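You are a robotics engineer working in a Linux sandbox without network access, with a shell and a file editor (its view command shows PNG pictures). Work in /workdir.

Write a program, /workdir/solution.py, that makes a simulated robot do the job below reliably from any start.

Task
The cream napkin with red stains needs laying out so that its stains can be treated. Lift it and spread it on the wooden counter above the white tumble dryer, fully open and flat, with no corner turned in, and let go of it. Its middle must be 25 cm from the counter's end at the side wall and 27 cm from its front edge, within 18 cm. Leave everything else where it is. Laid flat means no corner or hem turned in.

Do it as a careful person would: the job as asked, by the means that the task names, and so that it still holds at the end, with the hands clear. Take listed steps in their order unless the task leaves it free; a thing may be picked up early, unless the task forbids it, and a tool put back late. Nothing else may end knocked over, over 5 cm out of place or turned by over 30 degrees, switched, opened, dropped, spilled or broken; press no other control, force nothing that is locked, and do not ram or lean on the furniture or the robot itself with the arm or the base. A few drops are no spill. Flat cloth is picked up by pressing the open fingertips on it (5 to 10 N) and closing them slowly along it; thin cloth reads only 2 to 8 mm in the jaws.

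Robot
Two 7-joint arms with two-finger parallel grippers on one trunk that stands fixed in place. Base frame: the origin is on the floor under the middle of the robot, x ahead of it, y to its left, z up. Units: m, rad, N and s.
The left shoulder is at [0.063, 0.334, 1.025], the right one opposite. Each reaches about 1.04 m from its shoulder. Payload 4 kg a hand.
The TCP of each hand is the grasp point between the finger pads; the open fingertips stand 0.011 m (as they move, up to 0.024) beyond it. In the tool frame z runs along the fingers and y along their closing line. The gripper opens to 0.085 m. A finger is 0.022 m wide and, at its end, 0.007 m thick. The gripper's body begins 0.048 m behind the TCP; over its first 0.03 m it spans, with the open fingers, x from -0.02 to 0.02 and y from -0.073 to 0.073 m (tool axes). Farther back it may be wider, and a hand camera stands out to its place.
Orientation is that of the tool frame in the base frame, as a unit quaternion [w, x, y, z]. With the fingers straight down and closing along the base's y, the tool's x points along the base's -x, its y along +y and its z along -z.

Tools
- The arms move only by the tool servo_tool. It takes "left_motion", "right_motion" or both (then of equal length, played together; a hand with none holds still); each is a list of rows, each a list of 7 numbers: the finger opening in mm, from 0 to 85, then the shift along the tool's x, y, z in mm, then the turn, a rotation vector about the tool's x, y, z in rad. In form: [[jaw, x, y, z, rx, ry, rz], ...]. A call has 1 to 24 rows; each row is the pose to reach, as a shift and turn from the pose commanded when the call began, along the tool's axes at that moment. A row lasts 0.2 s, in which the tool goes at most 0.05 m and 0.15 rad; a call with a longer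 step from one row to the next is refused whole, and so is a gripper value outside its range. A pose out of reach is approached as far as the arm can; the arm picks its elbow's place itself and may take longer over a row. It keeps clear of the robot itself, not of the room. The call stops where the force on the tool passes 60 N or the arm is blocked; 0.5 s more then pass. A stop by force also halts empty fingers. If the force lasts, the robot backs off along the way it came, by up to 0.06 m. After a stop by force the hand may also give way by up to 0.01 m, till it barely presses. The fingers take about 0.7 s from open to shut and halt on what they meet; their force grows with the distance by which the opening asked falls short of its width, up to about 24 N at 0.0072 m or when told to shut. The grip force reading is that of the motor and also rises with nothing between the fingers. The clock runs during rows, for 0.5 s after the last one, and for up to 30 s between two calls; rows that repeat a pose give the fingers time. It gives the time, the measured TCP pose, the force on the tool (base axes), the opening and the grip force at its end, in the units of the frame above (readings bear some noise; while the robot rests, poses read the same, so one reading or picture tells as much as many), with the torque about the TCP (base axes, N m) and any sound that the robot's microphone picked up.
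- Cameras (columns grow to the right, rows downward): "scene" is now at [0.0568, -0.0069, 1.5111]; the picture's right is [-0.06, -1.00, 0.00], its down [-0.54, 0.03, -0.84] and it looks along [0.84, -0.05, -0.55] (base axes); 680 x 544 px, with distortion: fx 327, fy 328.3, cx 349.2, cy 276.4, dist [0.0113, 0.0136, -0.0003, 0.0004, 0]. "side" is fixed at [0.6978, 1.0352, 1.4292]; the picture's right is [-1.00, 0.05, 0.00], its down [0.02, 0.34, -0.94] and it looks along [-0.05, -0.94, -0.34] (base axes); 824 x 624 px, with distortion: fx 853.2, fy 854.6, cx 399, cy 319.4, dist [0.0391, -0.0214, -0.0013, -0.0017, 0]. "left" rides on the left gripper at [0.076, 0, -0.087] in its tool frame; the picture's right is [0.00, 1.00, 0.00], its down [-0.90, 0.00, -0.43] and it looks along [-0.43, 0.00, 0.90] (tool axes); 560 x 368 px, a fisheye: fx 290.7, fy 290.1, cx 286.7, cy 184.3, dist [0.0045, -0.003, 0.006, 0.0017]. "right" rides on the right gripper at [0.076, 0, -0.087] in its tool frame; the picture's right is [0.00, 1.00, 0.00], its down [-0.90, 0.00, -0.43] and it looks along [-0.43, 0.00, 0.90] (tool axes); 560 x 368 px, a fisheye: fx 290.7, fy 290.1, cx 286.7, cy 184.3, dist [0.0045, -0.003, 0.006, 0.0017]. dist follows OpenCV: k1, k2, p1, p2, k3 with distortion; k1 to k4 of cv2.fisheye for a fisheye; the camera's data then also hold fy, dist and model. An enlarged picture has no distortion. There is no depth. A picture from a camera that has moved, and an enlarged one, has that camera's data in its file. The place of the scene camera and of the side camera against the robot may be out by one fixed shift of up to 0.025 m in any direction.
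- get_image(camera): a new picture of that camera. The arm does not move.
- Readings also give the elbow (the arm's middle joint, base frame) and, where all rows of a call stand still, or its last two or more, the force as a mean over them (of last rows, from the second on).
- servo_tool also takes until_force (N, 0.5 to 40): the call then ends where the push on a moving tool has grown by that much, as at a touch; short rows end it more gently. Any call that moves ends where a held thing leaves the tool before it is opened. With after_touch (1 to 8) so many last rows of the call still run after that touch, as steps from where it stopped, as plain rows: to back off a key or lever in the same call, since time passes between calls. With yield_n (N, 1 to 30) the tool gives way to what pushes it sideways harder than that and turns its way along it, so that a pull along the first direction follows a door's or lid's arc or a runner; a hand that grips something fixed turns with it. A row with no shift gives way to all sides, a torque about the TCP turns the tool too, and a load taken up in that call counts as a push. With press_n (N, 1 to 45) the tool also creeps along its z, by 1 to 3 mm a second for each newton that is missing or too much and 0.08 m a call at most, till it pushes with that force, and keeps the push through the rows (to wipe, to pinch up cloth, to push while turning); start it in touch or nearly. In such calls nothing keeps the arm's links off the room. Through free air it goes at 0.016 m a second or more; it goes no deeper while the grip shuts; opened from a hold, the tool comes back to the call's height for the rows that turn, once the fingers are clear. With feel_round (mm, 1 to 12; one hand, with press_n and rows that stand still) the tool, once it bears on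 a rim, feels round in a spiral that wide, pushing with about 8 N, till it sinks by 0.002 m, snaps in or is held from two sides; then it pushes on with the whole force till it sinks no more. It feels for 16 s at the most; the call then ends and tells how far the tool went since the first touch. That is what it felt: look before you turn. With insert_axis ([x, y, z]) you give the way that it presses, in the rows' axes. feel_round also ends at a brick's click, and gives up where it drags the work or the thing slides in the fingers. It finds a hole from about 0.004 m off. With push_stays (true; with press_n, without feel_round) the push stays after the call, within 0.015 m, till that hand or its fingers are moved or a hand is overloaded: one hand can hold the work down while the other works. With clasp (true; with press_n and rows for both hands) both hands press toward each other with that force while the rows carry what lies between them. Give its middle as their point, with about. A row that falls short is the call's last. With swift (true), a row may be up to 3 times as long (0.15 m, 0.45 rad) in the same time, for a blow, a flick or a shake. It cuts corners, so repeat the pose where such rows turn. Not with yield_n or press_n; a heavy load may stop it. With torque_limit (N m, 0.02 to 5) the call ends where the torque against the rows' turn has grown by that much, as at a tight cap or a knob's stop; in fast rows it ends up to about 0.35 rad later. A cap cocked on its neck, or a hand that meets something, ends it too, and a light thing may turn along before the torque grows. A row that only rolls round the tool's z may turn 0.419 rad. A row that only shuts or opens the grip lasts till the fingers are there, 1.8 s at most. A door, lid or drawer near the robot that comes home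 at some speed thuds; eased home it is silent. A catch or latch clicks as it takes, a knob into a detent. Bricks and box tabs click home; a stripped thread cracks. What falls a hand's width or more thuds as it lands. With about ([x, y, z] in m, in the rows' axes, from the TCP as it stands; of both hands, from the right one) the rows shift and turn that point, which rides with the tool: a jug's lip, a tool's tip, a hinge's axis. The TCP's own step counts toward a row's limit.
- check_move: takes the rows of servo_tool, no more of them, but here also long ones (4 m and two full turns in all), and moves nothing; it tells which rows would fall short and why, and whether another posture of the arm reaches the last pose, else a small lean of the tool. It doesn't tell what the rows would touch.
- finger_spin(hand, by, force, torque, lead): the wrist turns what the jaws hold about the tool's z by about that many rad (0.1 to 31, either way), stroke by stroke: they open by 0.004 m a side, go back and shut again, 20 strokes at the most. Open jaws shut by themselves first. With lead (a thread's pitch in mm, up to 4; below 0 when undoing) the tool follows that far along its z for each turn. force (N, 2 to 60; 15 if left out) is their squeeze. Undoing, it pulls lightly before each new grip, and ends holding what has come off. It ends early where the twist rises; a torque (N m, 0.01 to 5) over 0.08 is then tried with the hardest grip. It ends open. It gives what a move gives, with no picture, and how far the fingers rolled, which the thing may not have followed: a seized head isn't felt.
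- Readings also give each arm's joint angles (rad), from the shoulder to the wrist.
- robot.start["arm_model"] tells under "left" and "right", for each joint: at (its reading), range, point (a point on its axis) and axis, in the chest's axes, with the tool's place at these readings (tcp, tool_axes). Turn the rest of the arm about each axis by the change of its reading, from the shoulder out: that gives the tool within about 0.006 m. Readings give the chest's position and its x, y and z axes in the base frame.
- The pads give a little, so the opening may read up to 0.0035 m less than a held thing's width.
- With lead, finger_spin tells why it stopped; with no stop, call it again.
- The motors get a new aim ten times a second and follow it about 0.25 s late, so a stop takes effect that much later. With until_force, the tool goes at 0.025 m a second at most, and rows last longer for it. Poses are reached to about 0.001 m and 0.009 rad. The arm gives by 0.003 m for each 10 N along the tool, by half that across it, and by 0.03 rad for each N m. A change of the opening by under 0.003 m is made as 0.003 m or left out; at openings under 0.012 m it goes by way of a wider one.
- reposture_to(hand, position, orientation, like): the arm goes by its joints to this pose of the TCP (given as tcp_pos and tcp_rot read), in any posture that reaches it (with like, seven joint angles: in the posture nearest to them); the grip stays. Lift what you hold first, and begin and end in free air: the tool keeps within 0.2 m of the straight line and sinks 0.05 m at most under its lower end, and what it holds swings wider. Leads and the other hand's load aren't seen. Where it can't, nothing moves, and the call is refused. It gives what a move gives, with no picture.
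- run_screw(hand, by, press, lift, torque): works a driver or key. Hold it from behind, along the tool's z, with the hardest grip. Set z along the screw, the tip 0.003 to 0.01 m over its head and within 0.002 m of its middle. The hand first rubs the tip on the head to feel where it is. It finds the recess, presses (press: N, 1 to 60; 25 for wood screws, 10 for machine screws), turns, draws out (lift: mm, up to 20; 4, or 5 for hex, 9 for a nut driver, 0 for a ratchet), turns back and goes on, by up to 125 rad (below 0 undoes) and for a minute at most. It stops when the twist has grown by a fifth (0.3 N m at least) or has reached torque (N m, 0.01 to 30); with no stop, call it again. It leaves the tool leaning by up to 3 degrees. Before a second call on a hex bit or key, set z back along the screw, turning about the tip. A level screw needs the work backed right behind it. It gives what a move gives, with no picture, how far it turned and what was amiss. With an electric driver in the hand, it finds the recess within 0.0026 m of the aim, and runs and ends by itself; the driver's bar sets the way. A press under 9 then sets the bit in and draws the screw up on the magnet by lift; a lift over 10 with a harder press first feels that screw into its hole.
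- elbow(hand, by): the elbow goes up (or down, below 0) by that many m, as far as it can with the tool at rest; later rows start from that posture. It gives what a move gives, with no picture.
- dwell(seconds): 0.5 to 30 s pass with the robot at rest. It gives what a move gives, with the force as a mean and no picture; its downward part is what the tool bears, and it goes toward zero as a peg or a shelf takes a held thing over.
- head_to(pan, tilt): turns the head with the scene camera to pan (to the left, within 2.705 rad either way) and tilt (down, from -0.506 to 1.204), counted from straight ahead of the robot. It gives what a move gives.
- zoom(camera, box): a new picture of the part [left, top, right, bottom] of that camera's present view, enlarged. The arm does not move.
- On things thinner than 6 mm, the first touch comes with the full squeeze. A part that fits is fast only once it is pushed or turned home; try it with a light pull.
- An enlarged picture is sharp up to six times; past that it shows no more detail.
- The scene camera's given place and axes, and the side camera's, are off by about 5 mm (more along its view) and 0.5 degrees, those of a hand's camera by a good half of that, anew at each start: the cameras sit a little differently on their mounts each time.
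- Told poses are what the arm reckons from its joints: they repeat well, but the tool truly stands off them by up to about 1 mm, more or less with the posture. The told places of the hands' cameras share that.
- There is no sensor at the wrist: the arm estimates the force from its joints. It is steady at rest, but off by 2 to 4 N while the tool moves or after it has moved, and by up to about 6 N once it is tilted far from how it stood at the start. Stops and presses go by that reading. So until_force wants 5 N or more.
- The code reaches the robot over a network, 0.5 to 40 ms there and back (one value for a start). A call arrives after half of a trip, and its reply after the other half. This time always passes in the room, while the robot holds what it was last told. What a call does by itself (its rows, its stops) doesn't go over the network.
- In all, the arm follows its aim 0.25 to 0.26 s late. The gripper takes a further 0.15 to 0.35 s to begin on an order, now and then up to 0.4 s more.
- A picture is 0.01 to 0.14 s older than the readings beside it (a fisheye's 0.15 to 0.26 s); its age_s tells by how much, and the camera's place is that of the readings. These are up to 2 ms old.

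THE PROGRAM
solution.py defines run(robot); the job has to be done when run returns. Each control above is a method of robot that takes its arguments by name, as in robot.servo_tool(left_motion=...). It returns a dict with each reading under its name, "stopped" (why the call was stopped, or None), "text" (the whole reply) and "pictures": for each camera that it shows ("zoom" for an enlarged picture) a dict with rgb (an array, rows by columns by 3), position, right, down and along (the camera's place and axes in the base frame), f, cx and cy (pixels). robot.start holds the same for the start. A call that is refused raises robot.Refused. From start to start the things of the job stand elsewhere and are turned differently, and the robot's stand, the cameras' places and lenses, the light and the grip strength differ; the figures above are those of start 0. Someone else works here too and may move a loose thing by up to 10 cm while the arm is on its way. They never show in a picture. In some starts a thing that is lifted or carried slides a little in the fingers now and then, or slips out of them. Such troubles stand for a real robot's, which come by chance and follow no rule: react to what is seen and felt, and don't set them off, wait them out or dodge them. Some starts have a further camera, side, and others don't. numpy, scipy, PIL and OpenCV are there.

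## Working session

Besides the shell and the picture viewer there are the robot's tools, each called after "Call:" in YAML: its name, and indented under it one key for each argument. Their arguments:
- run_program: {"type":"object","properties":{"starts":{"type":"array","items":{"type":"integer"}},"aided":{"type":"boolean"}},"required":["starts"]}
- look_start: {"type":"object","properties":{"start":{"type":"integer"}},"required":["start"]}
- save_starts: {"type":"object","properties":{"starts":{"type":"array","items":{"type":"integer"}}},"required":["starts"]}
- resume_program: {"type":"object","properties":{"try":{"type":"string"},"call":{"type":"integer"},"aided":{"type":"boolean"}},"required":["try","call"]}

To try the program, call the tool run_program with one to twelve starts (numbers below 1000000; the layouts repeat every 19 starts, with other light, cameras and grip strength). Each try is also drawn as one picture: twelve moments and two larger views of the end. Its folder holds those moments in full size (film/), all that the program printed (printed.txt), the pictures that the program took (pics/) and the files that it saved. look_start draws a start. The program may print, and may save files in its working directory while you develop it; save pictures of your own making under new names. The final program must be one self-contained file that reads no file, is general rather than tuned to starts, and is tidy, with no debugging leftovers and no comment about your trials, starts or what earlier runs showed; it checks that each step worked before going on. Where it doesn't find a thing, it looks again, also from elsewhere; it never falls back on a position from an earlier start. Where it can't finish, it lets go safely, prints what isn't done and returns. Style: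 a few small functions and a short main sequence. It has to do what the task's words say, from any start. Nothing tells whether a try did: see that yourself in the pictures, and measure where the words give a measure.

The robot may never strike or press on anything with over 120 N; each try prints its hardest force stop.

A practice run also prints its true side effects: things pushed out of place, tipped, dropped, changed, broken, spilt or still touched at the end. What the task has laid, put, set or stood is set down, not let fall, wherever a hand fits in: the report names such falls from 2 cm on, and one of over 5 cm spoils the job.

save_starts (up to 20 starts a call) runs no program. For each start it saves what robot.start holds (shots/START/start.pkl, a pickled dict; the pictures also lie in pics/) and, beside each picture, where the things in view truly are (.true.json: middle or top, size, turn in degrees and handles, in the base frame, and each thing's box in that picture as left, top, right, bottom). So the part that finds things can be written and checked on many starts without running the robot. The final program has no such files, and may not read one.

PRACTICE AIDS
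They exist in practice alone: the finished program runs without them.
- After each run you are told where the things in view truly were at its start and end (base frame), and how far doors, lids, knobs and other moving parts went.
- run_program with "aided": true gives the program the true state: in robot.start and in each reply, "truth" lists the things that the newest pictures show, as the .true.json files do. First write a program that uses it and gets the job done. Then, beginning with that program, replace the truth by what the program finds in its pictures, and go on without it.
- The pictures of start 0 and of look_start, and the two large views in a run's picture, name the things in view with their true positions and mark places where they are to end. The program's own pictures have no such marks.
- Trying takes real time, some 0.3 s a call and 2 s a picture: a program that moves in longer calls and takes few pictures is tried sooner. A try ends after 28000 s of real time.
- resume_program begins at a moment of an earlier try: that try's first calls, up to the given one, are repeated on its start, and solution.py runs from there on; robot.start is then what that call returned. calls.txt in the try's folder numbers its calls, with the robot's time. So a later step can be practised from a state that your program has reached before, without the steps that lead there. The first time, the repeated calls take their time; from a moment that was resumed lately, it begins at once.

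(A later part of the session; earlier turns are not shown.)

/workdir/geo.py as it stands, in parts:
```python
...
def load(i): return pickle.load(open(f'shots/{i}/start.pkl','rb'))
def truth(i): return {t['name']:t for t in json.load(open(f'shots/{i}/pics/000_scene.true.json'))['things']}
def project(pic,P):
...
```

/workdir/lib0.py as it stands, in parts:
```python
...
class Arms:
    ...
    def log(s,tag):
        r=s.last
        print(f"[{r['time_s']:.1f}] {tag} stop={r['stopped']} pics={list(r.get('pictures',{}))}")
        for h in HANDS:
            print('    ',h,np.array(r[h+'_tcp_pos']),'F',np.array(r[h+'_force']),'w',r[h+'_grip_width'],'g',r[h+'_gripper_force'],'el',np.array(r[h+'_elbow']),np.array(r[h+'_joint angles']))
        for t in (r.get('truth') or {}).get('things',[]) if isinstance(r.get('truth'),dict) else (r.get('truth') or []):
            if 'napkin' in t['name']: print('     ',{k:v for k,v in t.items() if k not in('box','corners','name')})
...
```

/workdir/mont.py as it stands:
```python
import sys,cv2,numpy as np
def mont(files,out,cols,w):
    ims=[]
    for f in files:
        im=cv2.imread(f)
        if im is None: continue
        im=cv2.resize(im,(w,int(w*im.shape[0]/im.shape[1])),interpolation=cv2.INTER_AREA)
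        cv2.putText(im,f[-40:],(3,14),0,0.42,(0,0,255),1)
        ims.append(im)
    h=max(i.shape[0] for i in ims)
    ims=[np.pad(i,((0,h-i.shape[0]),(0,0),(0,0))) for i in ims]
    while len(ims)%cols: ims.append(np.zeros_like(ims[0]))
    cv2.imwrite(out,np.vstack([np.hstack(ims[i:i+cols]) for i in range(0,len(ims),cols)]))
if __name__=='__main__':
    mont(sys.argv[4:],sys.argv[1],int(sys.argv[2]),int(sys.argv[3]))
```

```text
truly, at the end (base frame, m): stained napkin middle [0.752, 0.231, 0.91], its own corners [[0.896, 0.399, 0.911], [0.595, 0.376, 0.911], [0.612, 0.072, 0.911], [0.914, 0.096, 0.911]], 100% lying open; folding space top [0.772, -0.34, 0.91], turned -93.0 degrees; tumble dryer water tank middle [0.615, -0.053, 0.768], slid to 0.0 (shut 0.0, open 0.2); iron heat dial middle [0.942, 0.587, 0.989], turned to 0.0 degrees (shut 0.0, open 270.0); iron middle [0.943, 0.602, 0.986], turned -93.0 degrees; tumble dryer program dial middle [0.523, -0.232, 0.776], turned to -0.0 degrees (shut 0.0, open 315.0); laundry liquid bottle middle [1.059, 0.151, 1.028], turned -93.0 degrees; iron cord middle [1.06, 0.373, 0.946]; laundry liquid cap middle [1.059, 0.151, 1.139], turned -93.0 degrees
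truly, parts that move: tumble dryer program dial turns from 0 (shut) to 315 (open) degrees: -0 at the start, -0 to -0 on the way, -0 at the end; tumble dryer water tank slides from 0 (shut) to 200 (open) mm: 0 at the start, 0 to 0 on the way, 0 at the end; iron heat dial turns from 0 (shut) to 270 (open) degrees: 0 at the start, 0 to 0 on the way, 0 at the end
[8.8] repost stop=None pics=[]
     left [0.45 0.2  1.22] F [-0.9 -1.8 -0.7] w 0.0851 g 0.1 el [-0.045  0.3    1.431] [-0.34  -0.253 -0.644  1.686  0.075  0.998 -0.36 ]
     right [ 0.391 -0.242  1.19 ] F [-0.1  3.  -2.7] w 0.0851 g 0.1 el [ 0.15  -0.43   1.424] [ 2.222 -0.34   1.497  1.344  0.349  1.808  2.499]
      {'centre': [0.752, 0.231, 0.91], 'top_z': 0.912, 'own_corners': [[0.896, 0.399, 0.911], [0.595, 0.376, 0.911], [0.612, 0.072, 0.911], [0.914, 0.096, 0.911]], 'lies_open': 1.0}
[17.7] repost stop=None pics=[]
     left [0.45 0.2  1.22] F [-2.3 -3.1  0.3] w 0.0851 g 0.1 el [-0.045  0.3    1.431] [-0.339 -0.253 -0.642  1.686  0.073  0.998 -0.358]
     right [ 0.45 -0.2   1.22] F [ 2.1 -0.3  1.5] w 0.0851 g 0.1 el [-0.045 -0.302  1.431] [-0.319 -0.251 -0.632  1.688  0.087  0.997 -0.368]
      {'centre': [0.752, 0.231, 0.91], 'top_z': 0.912, 'own_corners': [[0.896, 0.399, 0.911], [0.595, 0.376, 0.911], [0.612, 0.072, 0.911], [0.914, 0.096, 0.911]], 'lies_open': 1.0}
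[21.1] above stop=None pics=[]
     left [0.629 0.347 0.982] F [-2.7 -1.3 -3. ] w 0.0851 g 0.0 el [0.254 0.42  1.387] [-0.407  0.539 -0.37   1.447 -0.084  0.941  0.869]
     right [0.643 0.105 0.983] F [-0.7  2.7 -0.2] w 0.0851 g 0.2 el [ 0.382 -0.254  1.285] [ 0.255  0.915 -0.885  0.986  0.712  1.051 -0.122]
      {'centre': [0.752, 0.231, 0.91], 'top_z': 0.912, 'own_corners': [[0.896, 0.399, 0.911], [0.595, 0.376, 0.911], [0.612, 0.072, 0.911], [0.914, 0.096, 0.911]], 'lies_open': 1.0}
[24.4] shut stop=None pics=[]
     left [0.629 0.347 0.982] F [-2.7 -1.3 -3. ] w 0.0 g 22.5 el [0.254 0.42  1.387] [-0.407  0.539 -0.37   1.447 -0.084  0.941  0.869]
     right [0.643 0.105 0.982] F [ 0.1  0.7 -0.8] w 0.0 g 23.7 el [ 0.382 -0.254  1.285] [ 0.255  0.916 -0.883  0.988  0.712  1.049 -0.124]
      {'centre': [0.752, 0.231, 0.91], 'top_z': 0.912, 'own_corners': [[0.896, 0.399, 0.911], [0.595, 0.376, 0.911], [0.612, 0.072, 0.911], [0.914, 0.096, 0.911]], 'lies_open': 1.0}

start 11: the program ran to its end; ended at 25 s after 8 calls; force stops 0; side effects: none; picture: runs/004_start11/film.png
truly, at the start (base frame, m): stained napkin middle [0.701, 0.356, 0.91], its own corners [[0.82, 0.544, 0.911], [0.525, 0.477, 0.911], [0.586, 0.179, 0.911], [0.881, 0.246, 0.911]], 100% lying open; folding space top [0.803, -0.206, 0.91], turned -85.0 degrees; utility light switch middle [0.227, -0.497, 1.15], turned to 20.0 degrees (shut 0.0, open 20.0); tumble dryer program dial middle [0.541, -0.134, 0.776], turned to -0.0 degrees (shut 0.0, open 315.0)
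truly, at the end (base frame, m): stained napkin middle [0.701, 0.356, 0.91], its own corners [[0.82, 0.544, 0.911], [0.525, 0.477, 0.911], [0.586, 0.179, 0.911], [0.881, 0.246, 0.911]], 100% lying open; folding space top [0.803, -0.206, 0.91], turned -85.0 degrees; tumble dryer water tank middle [0.607, 0.056, 0.768], slid to 0.0 (shut 0.0, open 0.2); iron heat dial middle [0.838, 0.736, 0.989], turned to 0.0 degrees (shut 0.0, open 270.0); iron middle [0.836, 0.751, 0.986], turned -85.0 degrees; tumble dryer program dial middle [0.541, -0.134, 0.776], turned to -0.0 degrees (shut 0.0, open 315.0); iron cord middle [0.985, 0.542, 0.946]; dosing cup middle [1.051, 0.157, 0.94], turned -175.0 degrees
truly, parts that move: utility light switch turns from 0 (shut) to 20 (open) degrees: 20 at the start, 20 to 20 on the way, 20 at the end; tumble dryer program dial turns from 0 (shut) to 315 (open) degrees: -0 at the start, -0 to -0 on the way, -0 at the end; tumble dryer water tank slides from 0 (shut) to 200 (open) mm: 0 at the start, 0 to 0 on the way, 0 at the end; iron heat dial turns from 0 (shut) to 270 (open) degrees: 0 at the start, 0 to 0 on the way, 0 at the end
[9.2] repost stop=None pics=[]
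     left [0.45 0.2  1.22] F [-0.3  1.4  1.2] w 0.0852 g 0.0 el [-0.046  0.3    1.431] [-0.337 -0.257 -0.644  1.691  0.08   0.991 -0.358]
     right [ 0.345 -0.151  1.169] F [ 1.   0.1 -0.5] w 0.0852 g 0.1 el [ 0.087 -0.327  1.445] [ 0.33   0.066 -0.25   1.4    0.017  1.677  2.564]
      {'centre': [0.701, 0.356, 0.91], 'top_z': 0.912, 'own_corners': [[0.82, 0.544, 0.911], [0.525, 0.477, 0.911], [0.586, 0.179, 0.911], [0.881, 0.246, 0.911]], 'lies_open': 1.0}
[18.4] repost stop=None pics=[]
     left [0.45 0.2  1.22] F [0.4 1.2 2.4] w 0.0852 g 0.1 el [-0.046  0.3    1.431] [-0.337 -0.257 -0.642  1.691  0.08   0.991 -0.358]
     right [ 0.45 -0.2   1.22] F [ 0.5 -0.1 -2.4] w 0.0852 g 0.1 el [-0.047 -0.297  1.43 ] [-0.363 -0.26  -0.656  1.689  0.065  0.993 -0.344]
      {'centre': [0.701, 0.356, 0.91], 'top_z': 0.912, 'own_corners': [[0.82, 0.544, 0.911], [0.525, 0.477, 0.911], [0.586, 0.179, 0.911], [0.881, 0.246, 0.911]], 'lies_open': 1.0}
[22.2] above stop=None pics=[]
     left [0.561 0.453 0.98 ] F [0.3 1.1 1.7] w 0.0852 g 0.0 el [0.209 0.414 1.409] [-0.48   0.419 -0.091  1.611 -0.314  0.941  1.138]
     right [0.612 0.217 0.983] F [ 0.5  1.6 -1.4] w 0.0852 g 0.1 el [ 0.383 -0.165  1.239] [ 0.496  1.051 -0.941  0.684  0.798  1.192 -0.038]
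      {'centre': [0.701, 0.356, 0.91], 'top_z': 0.912, 'own_corners': [[0.82, 0.544, 0.911], [0.525, 0.477, 0.911], [0.586, 0.179, 0.911], [0.881, 0.246, 0.911]], 'lies_open': 1.0}
[25.2] shut stop=None pics=[]
     left [0.561 0.453 0.979] F [0.  0.8 1.7] w 0.0 g 16.9 el [0.208 0.414 1.41 ] [-0.482  0.417 -0.093  1.614 -0.314  0.941  1.138]
     right [0.611 0.217 0.982] F [1.2 0.4 0.6] w 0.0 g 16.6 el [ 0.383 -0.165  1.238] [ 0.496  1.051 -0.939  0.684  0.794  1.196 -0.037]
      {'centre': [0.701, 0.356, 0.91], 'top_z': 0.912, 'own_corners': [[0.82, 0.544, 0.911], [0.525, 0.477, 0.911], [0.586, 0.179, 0.911], [0.881, 0.246, 0.911]], 'lies_open': 1.0}

start 12: the program ran to its end; ended at 23 s after 8 calls; force stops 0; side effects: none; picture: runs/004_start12/film.png
truly, at the start (base frame, m): stained napkin middle [0.726, 0.177, 0.91], its own corners [[0.873, 0.344, 0.911], [0.571, 0.323, 0.911], [0.585, 0.02, 0.911], [0.887, 0.04, 0.911]], 100% lying open; folding space top [0.741, -0.394, 0.91], turned -94.0 degrees; utility light switch middle [0.127, -0.593, 1.15], turned to 20.0 degrees (shut 0.0, open 20.0)
truly, at the end (base frame, m): stained napkin middle [0.726, 0.177, 0.91], its own corners [[0.873, 0.344, 0.911], [0.571, 0.323, 0.911], [0.585, 0.02, 0.911], [0.887, 0.04, 0.911]], 100% lying open; folding space top [0.741, -0.394, 0.91], turned -94.0 degrees; tumble dryer water tank middle [0.587, -0.105, 0.768], slid to 0.0 (shut 0.0, open 0.2); iron heat dial middle [0.921, 0.531, 0.989], turned to 0.0 degrees (shut 0.0, open 270.0); iron middle [0.921, 0.546, 0.986], turned -94.0 degrees; tumble dryer program dial middle [0.493, -0.283, 0.776], turned to -0.0 degrees (shut 0.0, open 315.0); laundry liquid bottle middle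 [1.029, 0.036, 1.028], turned -94.0 degrees; iron cord middle [1.036, 0.316, 0.946]; laundry liquid cap middle [1.029, 0.036, 1.139], turned -94.0 degrees
truly, parts that move: utility light switch turns from 0 (shut) to 20 (open) degrees: 20 at the start, 20 to 20 on the way, 20 at the end; tumble dryer water tank slides from 0 (shut) to 200 (open) mm: 0 at the start, 0 to 0 on the way, 0 at the end; iron heat dial turns from 0 (shut) to 270 (open) degrees: 0 at the start, 0 to 0 on the way, 0 at the end; tumble dryer program dial turns from 0 (shut) to 315 (open) degrees: -0 at the start, -0 to -0 on the way, -0 at the end
[8.9] repost stop=None pics=[]
     left [0.45 0.2  1.22] F [-1.1  0.5  1.2] w 0.0851 g 0.1 el [-0.044  0.3    1.431] [-0.34  -0.251 -0.648  1.682  0.08   1.002 -0.363]
     right [ 0.333 -0.317  1.199] F [-1.  -0.7  0. ] w 0.0851 g 0.0 el [ 0.133 -0.528  1.389] [ 1.887 -0.538  0.977  1.47   0.475  1.953  2.349]
      {'centre': [0.726, 0.177, 0.91], 'top_z': 0.912, 'own_corners': [[0.873, 0.344, 0.911], [0.571, 0.323, 0.911], [0.585, 0.02, 0.911], [0.887, 0.04, 0.911]], 'lies_open': 1.0}
[17.3] repost stop=None pics=[]
     left [0.45 0.2  1.22] F [-1.7 -0.6 -0.1] w 0.0851 g 0.0 el [-0.044  0.3    1.431] [-0.34  -0.251 -0.648  1.682  0.08   1.002 -0.363]
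     right [ 0.45 -0.2   1.22] F [-0.8 -1.2 -4.2] w 0.0851 g 0.0 el [-0.047 -0.3    1.431] [-0.335 -0.257 -0.639  1.693  0.075  0.99  -0.358]
      {'centre': [0.726, 0.177, 0.91], 'top_z': 0.912, 'own_corners': [[0.873, 0.344, 0.911], [0.571, 0.323, 0.911], [0.585, 0.02, 0.911], [0.887, 0.04, 0.911]], 'lies_open': 1.0}
[20.4] above stop=None pics=[]
     left [0.605 0.292 0.982] F [ 0.  -1.4  2. ] w 0.0851 g 0.1 el [0.24  0.402 1.398] [-0.351  0.485 -0.421  1.546 -0.054  0.881  0.756]
     right [0.615 0.054 0.982] F [-0.7 -1.6 -1.4] w 0.0851 g 0.2 el [ 0.355 -0.299  1.323] [ 0.129  0.794 -0.866  1.232  0.641  0.934 -0.133]
      {'centre': [0.726, 0.177, 0.91], 'top_z': 0.912, 'own_corners': [[0.873, 0.344, 0.911], [0.571, 0.323, 0.911], [0.585, 0.02, 0.911], [0.887, 0.04, 0.911]], 'lies_open': 1.0}
[23.1] shut stop=None pics=[]
     left [0.605 0.293 0.981] F [-0.1 -1.9  2.1] w 0.0 g 29.2 el [0.241 0.403 1.398] [-0.353  0.487 -0.421  1.546 -0.054  0.88   0.759]
     right [0.615 0.054 0.981] F [-1.1 -1.1 -1.3] w 0.0 g 30.7 el [ 0.355 -0.299  1.323] [ 0.129  0.794 -0.864  1.234  0.641  0.93  -0.134]
      {'centre': [0.726, 0.177, 0.91], 'top_z': 0.912, 'own_corners': [[0.873, 0.344, 0.911], [0.571, 0.323, 0.911], [0.585, 0.02, 0.911], [0.887, 0.04, 0.911]], 'lies_open': 1.0}
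```

```bash
cd /workdir; ls runs/004_start1/pics | tr '\n' ' '; python3 mont.py view/a.png 4 450 $(for i in 2 3 6 8 10 12; do ls runs/004_start$i/pics/*.png | grep -v /000; done)
```

```text
000_left.json 000_left.png 000_right.json 000_right.png 000_scene.json 000_scene.png 000_side.json 000_side.png 005_left.json 005_left.png 006_right.json 006_right.png 008_left.json 008_left.png 009_right.json 009_right.png 
```

View /workdir/view/a.png

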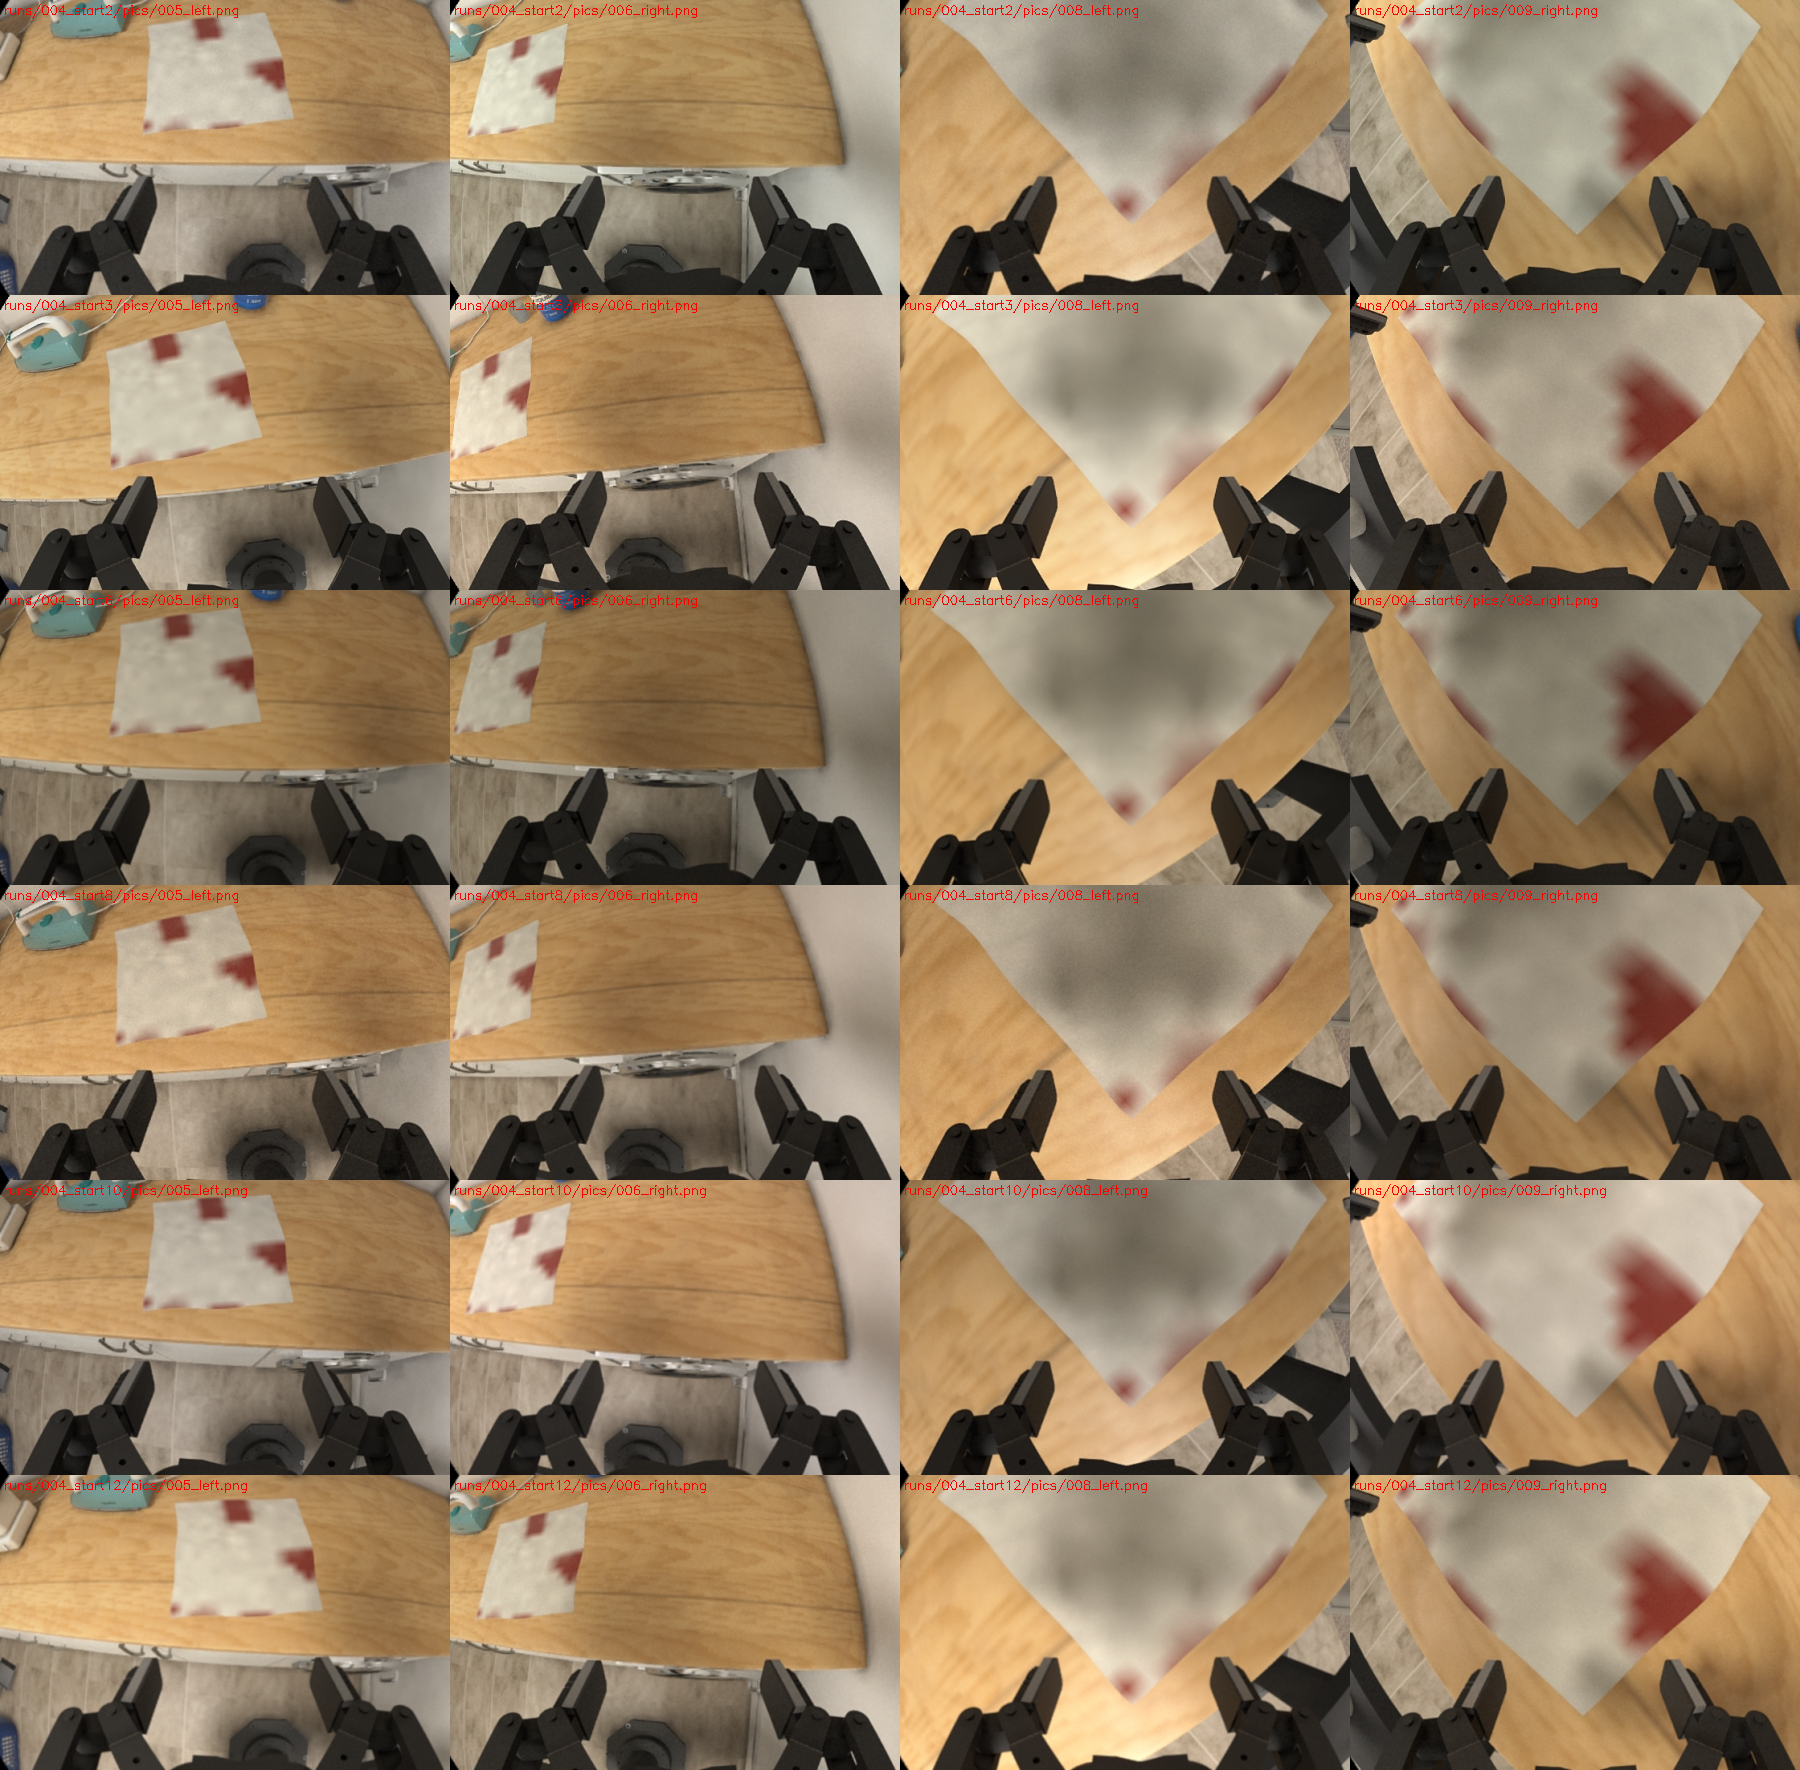

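```bash
cd /workdir; cat >> geo.py <<'E'
def loadpic(f):
    p=json.load(open(f[:-4]+'.json')); p={k:(np.array(v) if isinstance(v,list) else v) for k,v in p.items()}
    p['rgb']=cv2.imread(f)[...,::-1].copy(); return p
E
python3 - <<'E'
from geo import *
import glob
ims=[]
for i in range(1,13):
    T=truth(i); c=np.array(T['stained napkin']['corners']); m=c.mean(0)
    out=[]
    for f in ['005_left','006_right','008_left','009_right']:
        p=loadpic(f'runs/004_start{i}/pics/{f}.png')
        im=cv2.GaussianBlur(p['rgb'].astype(np.float32),(0,0),1)+4
        v=np.log(im[...,1]/im[...,2]); u=np.log(im[...,0]/im[...,1])
        def region(poly):
            pts=np.concatenate([np.linspace(poly[k],poly[(k+1)%4],20) for k in range(4)])
            mk=np.zeros(v.shape,np.uint8); cv2.fillPoly(mk,[project(p,pts).astype(np.int32)],1); return (mk>0)&(im.max(2)>70)
        a=region(m+(c-m)*0.88); b=region(m+(c-m)*1.3)&~region(m+(c-m)*1.1)
        out.append('c %s w %s'%(np.percentile(v[a],[1,50,99.5]).round(2),np.percentile(v[b],[4,50,99]).round(2)))
        if i in(6,10,8): ims.append(cv2.applyColorMap(np.clip(v*350,0,255).astype(np.uint8),cv2.COLORMAP_JET))
    print(i,' | '.join(out))
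cv2.imwrite('view/a.png',cv2.resize(np.vstack([np.hstack(ims[k:k+4]) for k in (0,4,8)]),None,fx=.7,fy=.7))
E
```

```text
1 c [0.11 0.12 0.2 ] w [0.39 0.43 0.49] | c [0.11 0.12 0.17] w [0.39 0.42 0.48] | c [0.11 0.13 0.17] w [0.24 0.4  0.49] | c [0.11 0.13 0.24] w [0.29 0.42 0.48]
2 c [0.08 0.09 0.16] w [0.36 0.4  0.46] | c [0.1  0.1  0.21] w [0.37 0.4  0.46] | c [0.08 0.1  0.14] w [0.22 0.37 0.46] | c [0.1  0.12 0.22] w [0.2  0.4  0.47]
3 c [0.1  0.11 0.19] w [0.36 0.41 0.48] | c [0.1  0.12 0.37] w [0.38 0.42 0.47] | c [0.1  0.12 0.15] w [0.23 0.38 0.48] | c [0.12 0.14 0.25] w [0.22 0.42 0.49]
4 c [0.08 0.09 0.17] w [0.36 0.4  0.45] | c [0.07 0.08 0.15] w [0.36 0.39 0.44] | c [0.08 0.11 0.13] w [0.23 0.37 0.47] | c [0.08 0.1  0.21] w [0.25 0.38 0.45]
5 c [0.13 0.14 0.22] w [0.42 0.46 0.52] | c [0.1  0.11 0.16] w [0.39 0.42 0.47] | c [0.14 0.16 0.19] w [0.29 0.43 0.52] | c [0.1  0.13 0.23] w [0.29 0.41 0.48]
6 c [0.12 0.13 0.22] w [0.41 0.45 0.51] | c [0.12 0.13 0.24] w [0.41 0.44 0.49] | c [0.13 0.15 0.17] w [0.28 0.42 0.51] | c [0.13 0.15 0.26] w [0.3  0.43 0.5 ]
7 c [0.22 0.23 0.33] w [0.51 0.54 0.61] | c [0.07 0.08 0.14] w [0.35 0.39 0.43] | c [0.22 0.26 0.29] w [0.38 0.52 0.61] | c [0.08 0.1  0.21] w [0.25 0.38 0.45]
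8 c [0.12 0.13 0.21] w [0.4  0.44 0.51] | c [0.11 0.12 0.16] w [0.4  0.43 0.48] | c [0.12 0.15 0.19] w [0.28 0.42 0.52] | c [0.12 0.14 0.25] w [0.29 0.43 0.49]
9 c [0.06 0.07 0.14] w [0.33 0.36 0.43] | c [0.06 0.07 0.1 ] w [0.33 0.36 0.41] | c [0.06 0.09 0.14] w [0.13 0.33 0.43] | c [0.06 0.09 0.18] w [0.22 0.37 0.43]
10 c [0.08 0.09 0.17] w [0.37 0.41 0.47] | c [0.08 0.09 0.13] w [0.36 0.39 0.44] | c [0.09 0.12 0.16] w [0.22 0.38 0.47] | c [0.09 0.11 0.19] w [0.25 0.39 0.45]
11 c [0.08 0.09 0.18] w [0.37 0.4  0.46] | c [0.13 0.14 0.18] w [0.42 0.44 0.5 ] | c [0.08 0.1  0.14] w [0.24 0.37 0.47] | c [0.14 0.16 0.27] w [0.3  0.44 0.51]
12 c [0.11 0.12 0.2 ] w [0.38 0.43 0.49] | c [0.11 0.13 0.2 ] w [0.4  0.43 0.5 ] | c [0.11 0.13 0.17] w [0.22 0.4  0.49] | c [0.12 0.14 0.25] w [0.3  0.43 0.5 ]
```

View /workdir/view/a.png

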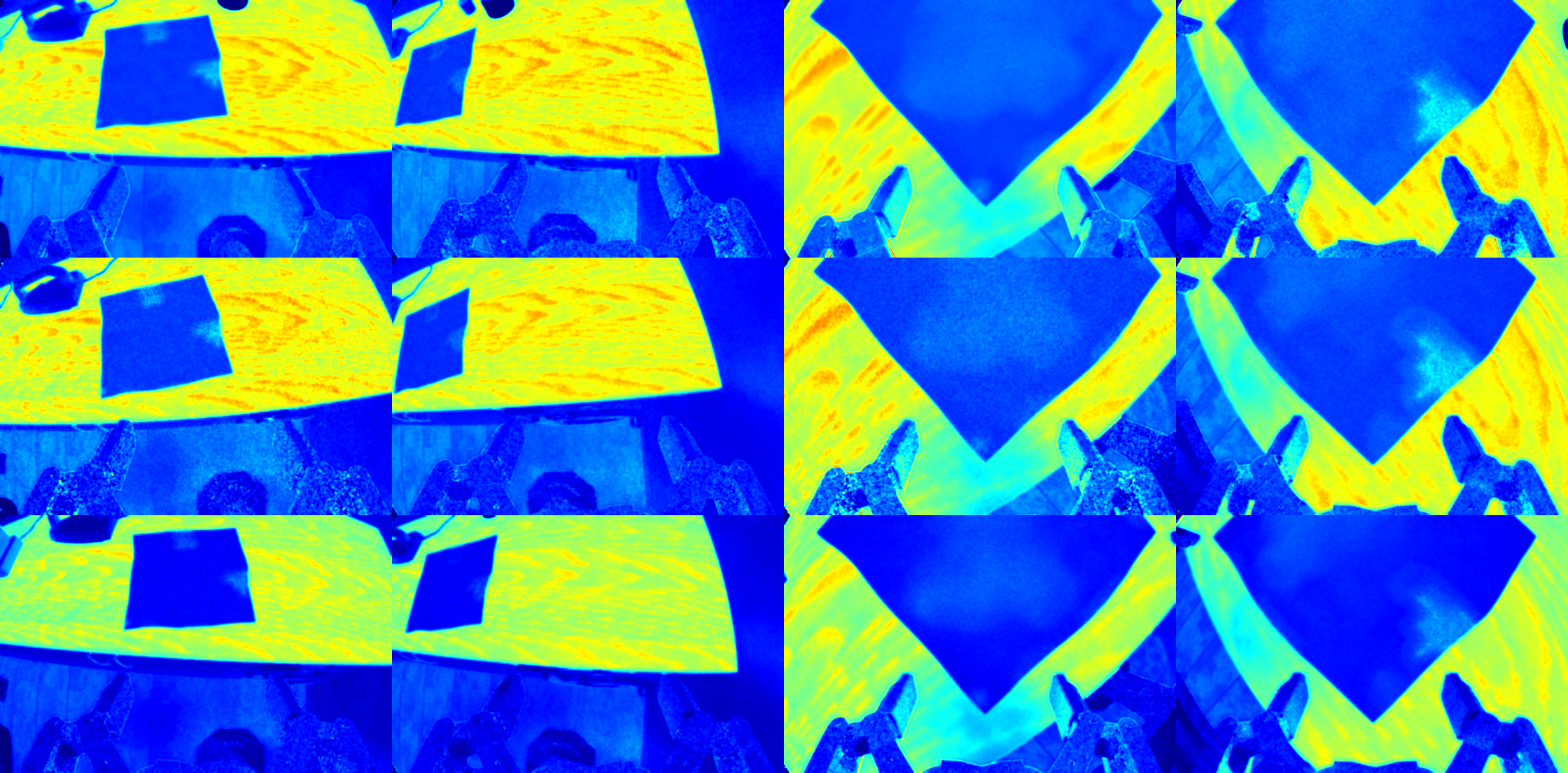

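```bash
cd /workdir; cat > main.py <<'E'
"""Lift the stained napkin by two corners and spread it on the counter above the dryer."""
from collections import namedtuple

import cv2
import numpy as np
from scipy.spatial.transform import Rotation

HANDS = ("left", "right")
SIDE = {"left": 1, "right": -1}
UP = np.array([0.0, 0.0, 1.0])
SHOULDER = {hand: np.array([0.063, 0.334 * SIDE[hand], 1.025]) for hand in HANDS}
WRIST_TO_TCP, WRIST_REACH = 0.31, 0.70

FROM_FRONT, FROM_WALL, TOLERANCE = 0.27, 0.25, 0.18
INSET = 0.045       # from a corner to its pinch, along the bisector
PINCH_MM = 40       # opening of the fingers where they meet the cloth
TIPS = 0.026        # height of the TCP when the fingertips touch

CELL = 0.002
GRID_X, GRID_Y = np.arange(0.25, 1.25, CELL), np.arange(-0.9, 1.0, CELL)
GRID = np.stack(np.meshgrid(GRID_X, GRID_Y, indexing="ij"), -1)

Counter = namedtuple("Counter", "origin back left tint")
Corner = namedtuple("Corner", "tip inward angle")
Napkin = namedtuple("Napkin", "middle area corners outline")


class Unfinished(Exception):
    pass


def unit(vector):
    return vector / np.linalg.norm(vector)


def heading(vector):
    return np.degrees(np.arctan2(vector[1], vector[0]))


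# ---------------------------------------------------------------- moving

def attitude(yaw, tilt):
    """Fingers leaning by tilt (degrees from straight down) toward yaw, the camera on top."""
    return Rotation.from_euler("ZYZ", [yaw, 180 - tilt, 180], degrees=True)


def reaching(hand, point, yaw, least):
    """The most upright attitude from `least` on in which the arm reaches the point."""
    tilts = np.arange(least, 81)
    spans = [np.linalg.norm(point - SHOULDER[hand] - attitude(yaw, t).apply(WRIST_TO_TCP * UP)) for t in tilts]
    return attitude(yaw, tilts[np.argmin(np.maximum(spans, WRIST_REACH))])


class Arms:
    """Moves the hands through poses of the base frame and keeps the latest readings."""

    def __init__(self, robot):
        self.robot, self.state = robot, robot.start
        self.jaw = dict.fromkeys(HANDS, 85)

    def place(self, hand):
        return np.array(self.state[hand + "_tcp_pos"])

    def turn(self, hand):
        return Rotation.from_quat(np.roll(self.state[hand + "_tcp_rot"], -1))

    def holds(self, hand):
        return self.jaw[hand] == 0 and self.state[hand + "_grip_width"] > 0.001

    def pictures(self, hands=HANDS):
        return {hand: self.robot.get_image(camera=hand)["pictures"][hand] for hand in hands}

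    def play(self, rows, **options):
        self.state = self.robot.servo_tool(**{hand + "_motion": rows[hand] for hand in rows}, **options)
        return not self.state["stopped"]

    def grip(self, hands, openings, **options):
        self.jaw.update(dict.fromkeys(hands, openings[-1]))
        return self.play({hand: [[float(mm)] + [0] * 6 for mm in openings] for hand in hands}, **options)

    def move(self, *stages, step=0.04, **options):
        """Each stage maps hands to (place, turn). False if the motion was stopped."""
        last = {hand: (self.place(hand), self.turn(hand)) for hand in stages[0]}
        path = []
        for stage in stages:
            legs = {h: (stage[h][0] - p, (r.inv() * stage[h][1]).as_rotvec()) for h, (p, r) in last.items()}
            count = 1 + int(max(max(np.linalg.norm(d) / step, np.linalg.norm(w) / 0.13) for d, w in legs.values()))
            path += [{h: (p + part * legs[h][0], r * Rotation.from_rotvec(part * legs[h][1]))
                      for h, (p, r) in last.items()} for part in np.linspace(0, 1, count + 1)[1:]]
            last = stage
        return all(self.play({hand: [self.row(hand, *poses[hand]) for poses in path[i:i + 24]] for hand in last},
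                             **options) for i in range(0, len(path), 24))

    def row(self, hand, place, turn):
        to_tool = self.turn(hand).inv()
        return [float(v) for v in (self.jaw[hand], *to_tool.apply(place - self.place(hand)) * 1000,
                                   *(to_tool * turn).as_rotvec())]

    def shift(self, shifts, **options):
        return self.move({hand: (self.place(hand) + by, self.turn(hand)) for hand, by in shifts.items()}, **options)


# ---------------------------------------------------------------- seeing

def top_view(picture, height, grid=GRID):
    """A hand camera's picture on the level plane at `height`: log(R/G), log(G/B) and what is seen."""
    rays = np.dstack([grid, np.full(grid.shape[:2], height)]) - picture["position"]
    x, y, z = (rays @ np.asarray(picture[axis]) for axis in ("right", "down", "along"))
    radius = np.hypot(x, y) + 1e-9
    angle = np.arctan2(radius, z)
    scale = angle * np.polyval([*picture["dist"][::-1], 1], angle ** 2) / radius
    columns, rows = picture["f"] * x * scale + picture["cx"], picture["fy"] * y * scale + picture["cy"]
    smooth = cv2.GaussianBlur(picture["rgb"].astype(np.float32), (0, 0), 0.8)
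    bright = cv2.erode(smooth[..., 0], np.ones((3, 3))) > 0.3 * np.percentile(smooth[..., 0], 90)
    view = cv2.remap(np.dstack([smooth + 4, bright.astype(np.float32)]), columns.astype(np.float32),
                     rows.astype(np.float32), cv2.INTER_LINEAR, borderValue=(1, 1, 1, 0))
    return np.log(view[..., 0] / view[..., 1]), np.log(view[..., 1] / view[..., 2]), view[..., 3] > 0.99


def wood_tint(picture):
    """The wood is the most yellow of the large surfaces; its tint stands in for a white balance."""
    red, green, blue = cv2.blur(picture["rgb"].astype(np.float32) + 4, (5, 5)).T
    redness, yellowness = np.log(red / green), np.log(green / blue)
    wood = yellowness > np.percentile(yellowness, 90) - 0.08
    return np.median(redness[wood]), np.median(yellowness[wood])


def surfaces(picture, tint, height, grid=GRID):
    """Masks of wood, of cloth (cream or red) and of red stains on the grid."""
    redness, yellowness, seen = top_view(picture, height, grid)
    redness, yellowness = redness - tint[0], yellowness - tint[1]
    stain = seen & (redness > 0.2) & (yellowness < -0.08)
    wood = seen & ~stain & (yellowness > -0.21) & (redness > -0.19)
    cloth = seen & ~wood & (yellowness > -0.39) & (redness > -0.33)
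    return wood, cloth, stain


def best_patch(mask, weight, width):
    """The connected part of the mask, thin lines removed, that holds the most weight."""
    disc = cv2.getStructuringElement(cv2.MORPH_ELLIPSE, (width, width))
    count, labels = cv2.connectedComponents(cv2.morphologyEx(mask.astype(np.uint8), cv2.MORPH_OPEN, disc))
    scores = np.bincount(labels[weight], minlength=count + 1)[1:]
    return (labels == 1 + np.argmax(scores)) & (scores.max() > 0)


def counter_height(pictures, tint):
    """The height at which both hands' views of the wood agree best."""
    def disagreement(height):
        views = [surfaces(pictures[hand], tint[hand], height, GRID[::2, ::2]) for hand in HANDS]
        (wood_a, cloth_a, _), (wood_b, cloth_b, _) = views
        return np.sum(wood_a & cloth_b | wood_b & cloth_a) / (1 + np.sum(wood_a & wood_b))
    rough = min(np.arange(0.74, 1.06, 0.02), key=disagreement)
    return min(rough + np.arange(-0.015, 0.016, 0.003), key=disagreement)


def find_counter(pictures):
    """The counter's frame, with its origin where the front edge meets the side wall, or None."""
    tint = {hand: wood_tint(pictures[hand]) for hand in HANDS}
    height = counter_height(pictures, tint)
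    views = [surfaces(pictures[hand], tint[hand], height) for hand in HANDS]
    wood, pale = views[0][0] | views[1][0], views[0][1] | views[1][1]
    top = best_patch(wood, wood, 7)
    columns = np.flatnonzero(top.sum(0) * CELL > 0.1)
    if len(columns) * CELL < 0.5:
        return None
    front = GRID[top[:, columns].argmax(0), columns]
    dx, dy, x, y = cv2.fitLine(front.astype(np.float32), cv2.DIST_L1, 0, 1e-3, 1e-3).ravel()
    left = np.sign(dy) * np.array([dx, dy, 0.0])
    back, edge = np.cross(left, UP), np.array([x, y, height])
    depth, along = (GRID - edge[:2]) @ back[:2], (GRID - edge[:2]) @ left[:2]
    strip = (depth > 0.03) & (depth < 0.35)
    end = np.percentile(along[top & strip], 0.3)
    if np.mean(pale[strip & (abs(along - end + 0.03) < 0.01)]) < 0.5:
        return None
    return Counter(edge + end * left, back, left, tint)


def corners_of(outline, arm=0.04):
    """The sharp outward corners of an evenly spaced, counter-clockwise outline."""
    n = int(arm / CELL)
    near, far = n // 3, n
    ahead = np.roll(outline, -far, 0) - np.roll(outline, -near, 0)
    behind = np.roll(outline, far, 0) - np.roll(outline, near, 0)
    angles = np.degrees(np.arctan2(np.cross(ahead, behind)[:, 2], np.sum(ahead * behind, 1))) % 360
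    bulge = np.linalg.norm(np.roll(outline, n, 0) - np.roll(outline, -n, 0), axis=1)
    sharpest = bulge == np.min([np.roll(bulge, i) for i in range(-n, n + 1)], 0)
    return [Corner(outline[i], unit(unit(ahead[i]) + unit(behind[i])), angles[i])
            for i in np.flatnonzero(sharpest & (angles < 130))]


def find_napkin(pictures, counter):
    """The stained cloth that lies on the counter, or None."""
    height = counter.origin[2]
    views = [surfaces(picture, counter.tint[hand], height) for hand, picture in pictures.items()]
    wood, cloth, stain = np.any(views, 0)
    offsets = GRID - counter.origin[:2]
    depth, along = offsets @ counter.back[:2], offsets @ counter.left[:2]
    cloth &= ~wood & (depth > 0.004) & (depth < 0.56) & (along > 0.004)
    patch = best_patch(cloth, stain & cloth, 3)
    if patch.sum() * CELL ** 2 < 0.005:
        return None
    contours, _ = cv2.findContours(patch.astype(np.uint8), cv2.RETR_EXTERNAL, cv2.CHAIN_APPROX_NONE)
    cells = max(contours, key=len)[:, 0]
    ring = GRID[cells[:, 1], cells[:, 0]]
    moments = cv2.moments(ring.astype(np.float32))
    length = np.r_[0, np.cumsum(np.linalg.norm(np.diff(ring, axis=0), axis=1))]
    marks = np.arange(0, length[-1], CELL)
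    outline = np.c_[np.interp(marks, length, ring[:, 0]), np.interp(marks, length, ring[:, 1]), 0 * marks + height]
    middle = np.array([moments["m10"] / moments["m00"], moments["m01"] / moments["m00"], height])
    return Napkin(middle, moments["m00"], corners_of(outline), outline)
E
cat > t_see.py <<'E'
from geo import truth,loadpic
from main import *
import time
np.set_printoptions(precision=3,suppress=True,linewidth=200)
for i in range(1,13):
    T=truth(i); c=np.array(T['stained napkin']['corners'])
    t=np.array(T['folding space']['top'])
    P=lambda a,b:dict(left=loadpic(f'runs/004_start{i}/pics/{a}_left.png'),right=loadpic(f'runs/004_start{i}/pics/{b}_right.png'))
    t0=time.time(); p=P('005','006'); C=find_counter(p); t1=time.time()
    if C is None: print(i,'none'); continue
    N=find_napkin(p,C)
    err=lambda k:np.round(1000*min((k.tip-q for q in c),key=np.linalg.norm)[:2]).astype(int).tolist()
    print(i,'goal err',C.origin+.27*C.back+.25*C.left-t,round(heading(C.back)-T['folding space']['yaw']-90,1),'area %.4f'%N.area,[(err(k),round(k.angle)) for k in N.corners],'t %.1f %.1f'%(t1-t0,time.time()-t1))
    p=P('008','009')
    for h in HANDS:
        N=find_napkin({h:p[h]},C)
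        print('      ',h,[(err(k),round(k.angle),round(heading(k.inward))) for k in N.corners])
E
python3 t_see.py
```

```text
1 goal err [0.002 0.008 0.001] -0.1 area 0.0861 [([5, 6], 86), ([-2, 7], 84), ([-3, -5], 71), ([7, -3], 89)] t 0.9 0.1
       left [([11, 8], 40, 74), ([-5, -10], 38, -148), ([4, -4], 82, -41)]
       right [([3, 6], 86, 51), ([0, 14], 57, 157), ([16, 4], 48, -66)]
2 goal err [-0.001  0.015  0.001] -0.4 area 0.0839 [([7, -12], 81), ([9, 0], 89), ([-8, -2], 79), ([-6, -10], 72)] t 0.6 0.1
       left [([3, -12], 80, -37), ([15, 0], 25, 83), ([-3, -13], 26, -153)]
       right [([8, 8], 87, 52), ([-16, 22], 75, 166), ([21, -6], 62, -59)]
3 goal err [-0.001 -0.006 -0.001] -0.7 area 0.0855 [([9, -1], 87), ([1, -6], 81), ([0, -15], 67)] t 0.6 0.1
       left [([4, -10], 41, 79), ([5, -10], 32, -141), ([0, -3], 81, -32)]
       right [([9, 6], 89, 58), ([-5, 14], 73, 165), ([14, 1], 63, -44)]
4 goal err [-0.002  0.01   0.004] 0.3 area 0.0842 [([3, -12], 83), ([2, 1], 87), ([-13, -5], 78), ([-12, -13], 73)] t 0.6 0.1
       left [([9, 8], 29, 84), ([-10, -16], 29, -147), ([4, -5], 81, -36)]
       right [([7, 8], 86, 56), ([-14, 16], 65, 164), ([18, -4], 56, -54)]
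5 goal err [-0.005  0.006 -0.001] 0.1 area 0.0868 [([9, 4], 86), ([-5, 8], 85), ([-6, -1], 70), ([3, -3], 86)] t 0.6 0.1
       left [([9, -4], 34, 75), ([3, -7], 36, -154), ([-5, 2], 82, -45)]
       right [([3, 0], 86, 47), ([-1, 13], 77, 149), ([14, 0], 58, -65)]
6 goal err [-0.003  0.006 -0.001] 0.2 area 0.0871 [([16, 1], 86), ([0, 1], 83), ([-1, -5], 72), ([10, -6], 89)] t 0.5 0.1
       left [([6, -15], 29, 80), ([13, -3], 32, -148), ([-5, 0], 81, -41)]
       right [([4, 9], 90, 54), ([-3, 18], 68, 163), ([17, -1], 61, -52)]
7 goal err [-0.007  0.004  0.001] 0.1 area 0.0848 [([12, 3], 84), ([-6, 1], 81), ([-5, -7], 75), ([13, -4], 87)] t 0.5 0.1
       left [([7, 1], 42, 78), ([2, -6], 40, -142), ([-3, 0], 81, -36)]
       right [([5, 3], 86, 55), ([-2, 14], 63, 162), ([19, 2], 47, -62)]
8 goal err [-0.003  0.01   0.007] -0.4 area 0.0853 [([3, 1], 89), ([-6, 1], 81), ([-8, -11], 73), ([5, -12], 86)] t 0.6 0.1
       left [([11, 4], 31, 88), ([-7, -12], 30, -144), ([1, -6], 78, -35)]
       right [([10, 6], 86, 59), ([-12, 16], 60, 170), ([21, -4], 52, -58)]
9 goal err [-0.005  0.009  0.004] -0.8 area 0.0849 [([9, 0], 86), ([-12, -2], 81), ([-9, -9], 76), ([5, -7], 81)] t 0.6 0.1
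       left [([7, 7], 43, 77), ([-9, -15], 37, -145), ([27, 63], 9, -102), ([14, 16], 8, 87), ([-8, 90], 19, -99)]
       right [([2, 2], 85, 56), ([-7, 8], 64, 157), ([13, -2], 56, -51)]
10 goal err [-0.002  0.016  0.004] -0.2 area 0.0848 [([2, 8], 86), ([-10, 2], 81), ([-4, -7], 75), ([5, -6], 86)] t 0.5 0.1
       left [([14, 12], 30, 78), ([-10, -10], 40, -149), ([3, -6], 82, -41)]
       right [([3, 7], 86, 51), ([-11, 19], 64, 162), ([18, -4], 58, -65)]
11 goal err [-0.005  0.014  0.007] 0.1 area 0.0838 [([1, -14], 74), ([2, 3], 86), ([-13, 9], 81), ([-13, -8], 68)] t 0.5 0.1
       left [([5, 8], 39, 84), ([-8, -14], 24, -145), ([3, -5], 81, -32)]
       right [([-1, 10], 83, 57), ([-17, 15], 66, 167), ([11, -3], 63, -44)]
12 goal err [0.    0.01  0.007] 0.5 area 0.0833 [([6, 0], 83), ([-11, 0], 81), ([-15, -12], 77), ([0, -14], 81)] t 0.6 0.1
       left [([11, 10], 41, 74), ([-21, -17], 36, -149), ([3, -7], 77, -43)]
       right [([8, 2], 83, 48), ([-7, 15], 53, 161), ([18, -6], 55, -67)]
```

```bash
cd /workdir; cat > t_mask.py <<'E'
from geo import truth,loadpic
from main import *
ims=[]
for i,a,b in [(9,'008','009'),(3,'005','006'),(12,'005','006')]:
    P=lambda a,b:dict(left=loadpic(f'runs/004_start{i}/pics/{a}_left.png'),right=loadpic(f'runs/004_start{i}/pics/{b}_right.png'))
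    C=find_counter(P('005','006')); p=P(a,b); row=[]
    for h in HANDS:
        w,c,s=surfaces(p[h],C.tint[h],C.origin[2])
        im=np.zeros(w.shape+(3,),np.uint8); im[w]=(60,140,200); im[c]=(230,230,230); im[s]=(0,0,200)
        row.append(im[::-1,::-1][100:400,150:700]); 
    row.append(p['left']['rgb'][:300,:550,::-1])
    ims.append(np.hstack(row))
cv2.imwrite('view/a.png',np.vstack(ims))
p=loadpic('runs/004_start9/pics/008_left.png'); t=wood_tint(loadpic('runs/004_start9/pics/005_left.png')); print(t)
im=cv2.blur(p['rgb'].astype(np.float32),(5,5))+4
for r in range(200,360,10): print(r,im[r,286].round(),(np.log(im[r,286,0]/im[r,286,1])-t[0]).round(2),(np.log(im[r,286,1]/im[r,286,2])-t[1]).round(2))
E
python3 t_mask.py
```

```text
(np.float32(0.23694268), np.float32(0.3694762))
200 [237. 226. 210.] -0.19 -0.29
210 [249. 238. 221.] -0.19 -0.29
220 [257. 245. 229.] -0.19 -0.3
230 [258. 249. 232.] -0.2 -0.3
240 [259. 238. 223.] -0.15 -0.3
250 [243. 203. 189.] -0.05 -0.3
260 [226. 168. 154.] 0.06 -0.28
270 [232. 175. 160.] 0.05 -0.28
280 [258. 225. 210.] -0.1 -0.3
290 [258. 254. 206.] -0.22 -0.16
300 [258. 257. 208.] -0.23 -0.16
310 [258. 258. 216.] -0.24 -0.19
320 [258. 258. 210.] -0.23 -0.17
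330 [258. 255. 203.] -0.22 -0.14
340 [258. 258. 225.] -0.24 -0.23
350 [258. 258. 235.] -0.24 -0.27
```

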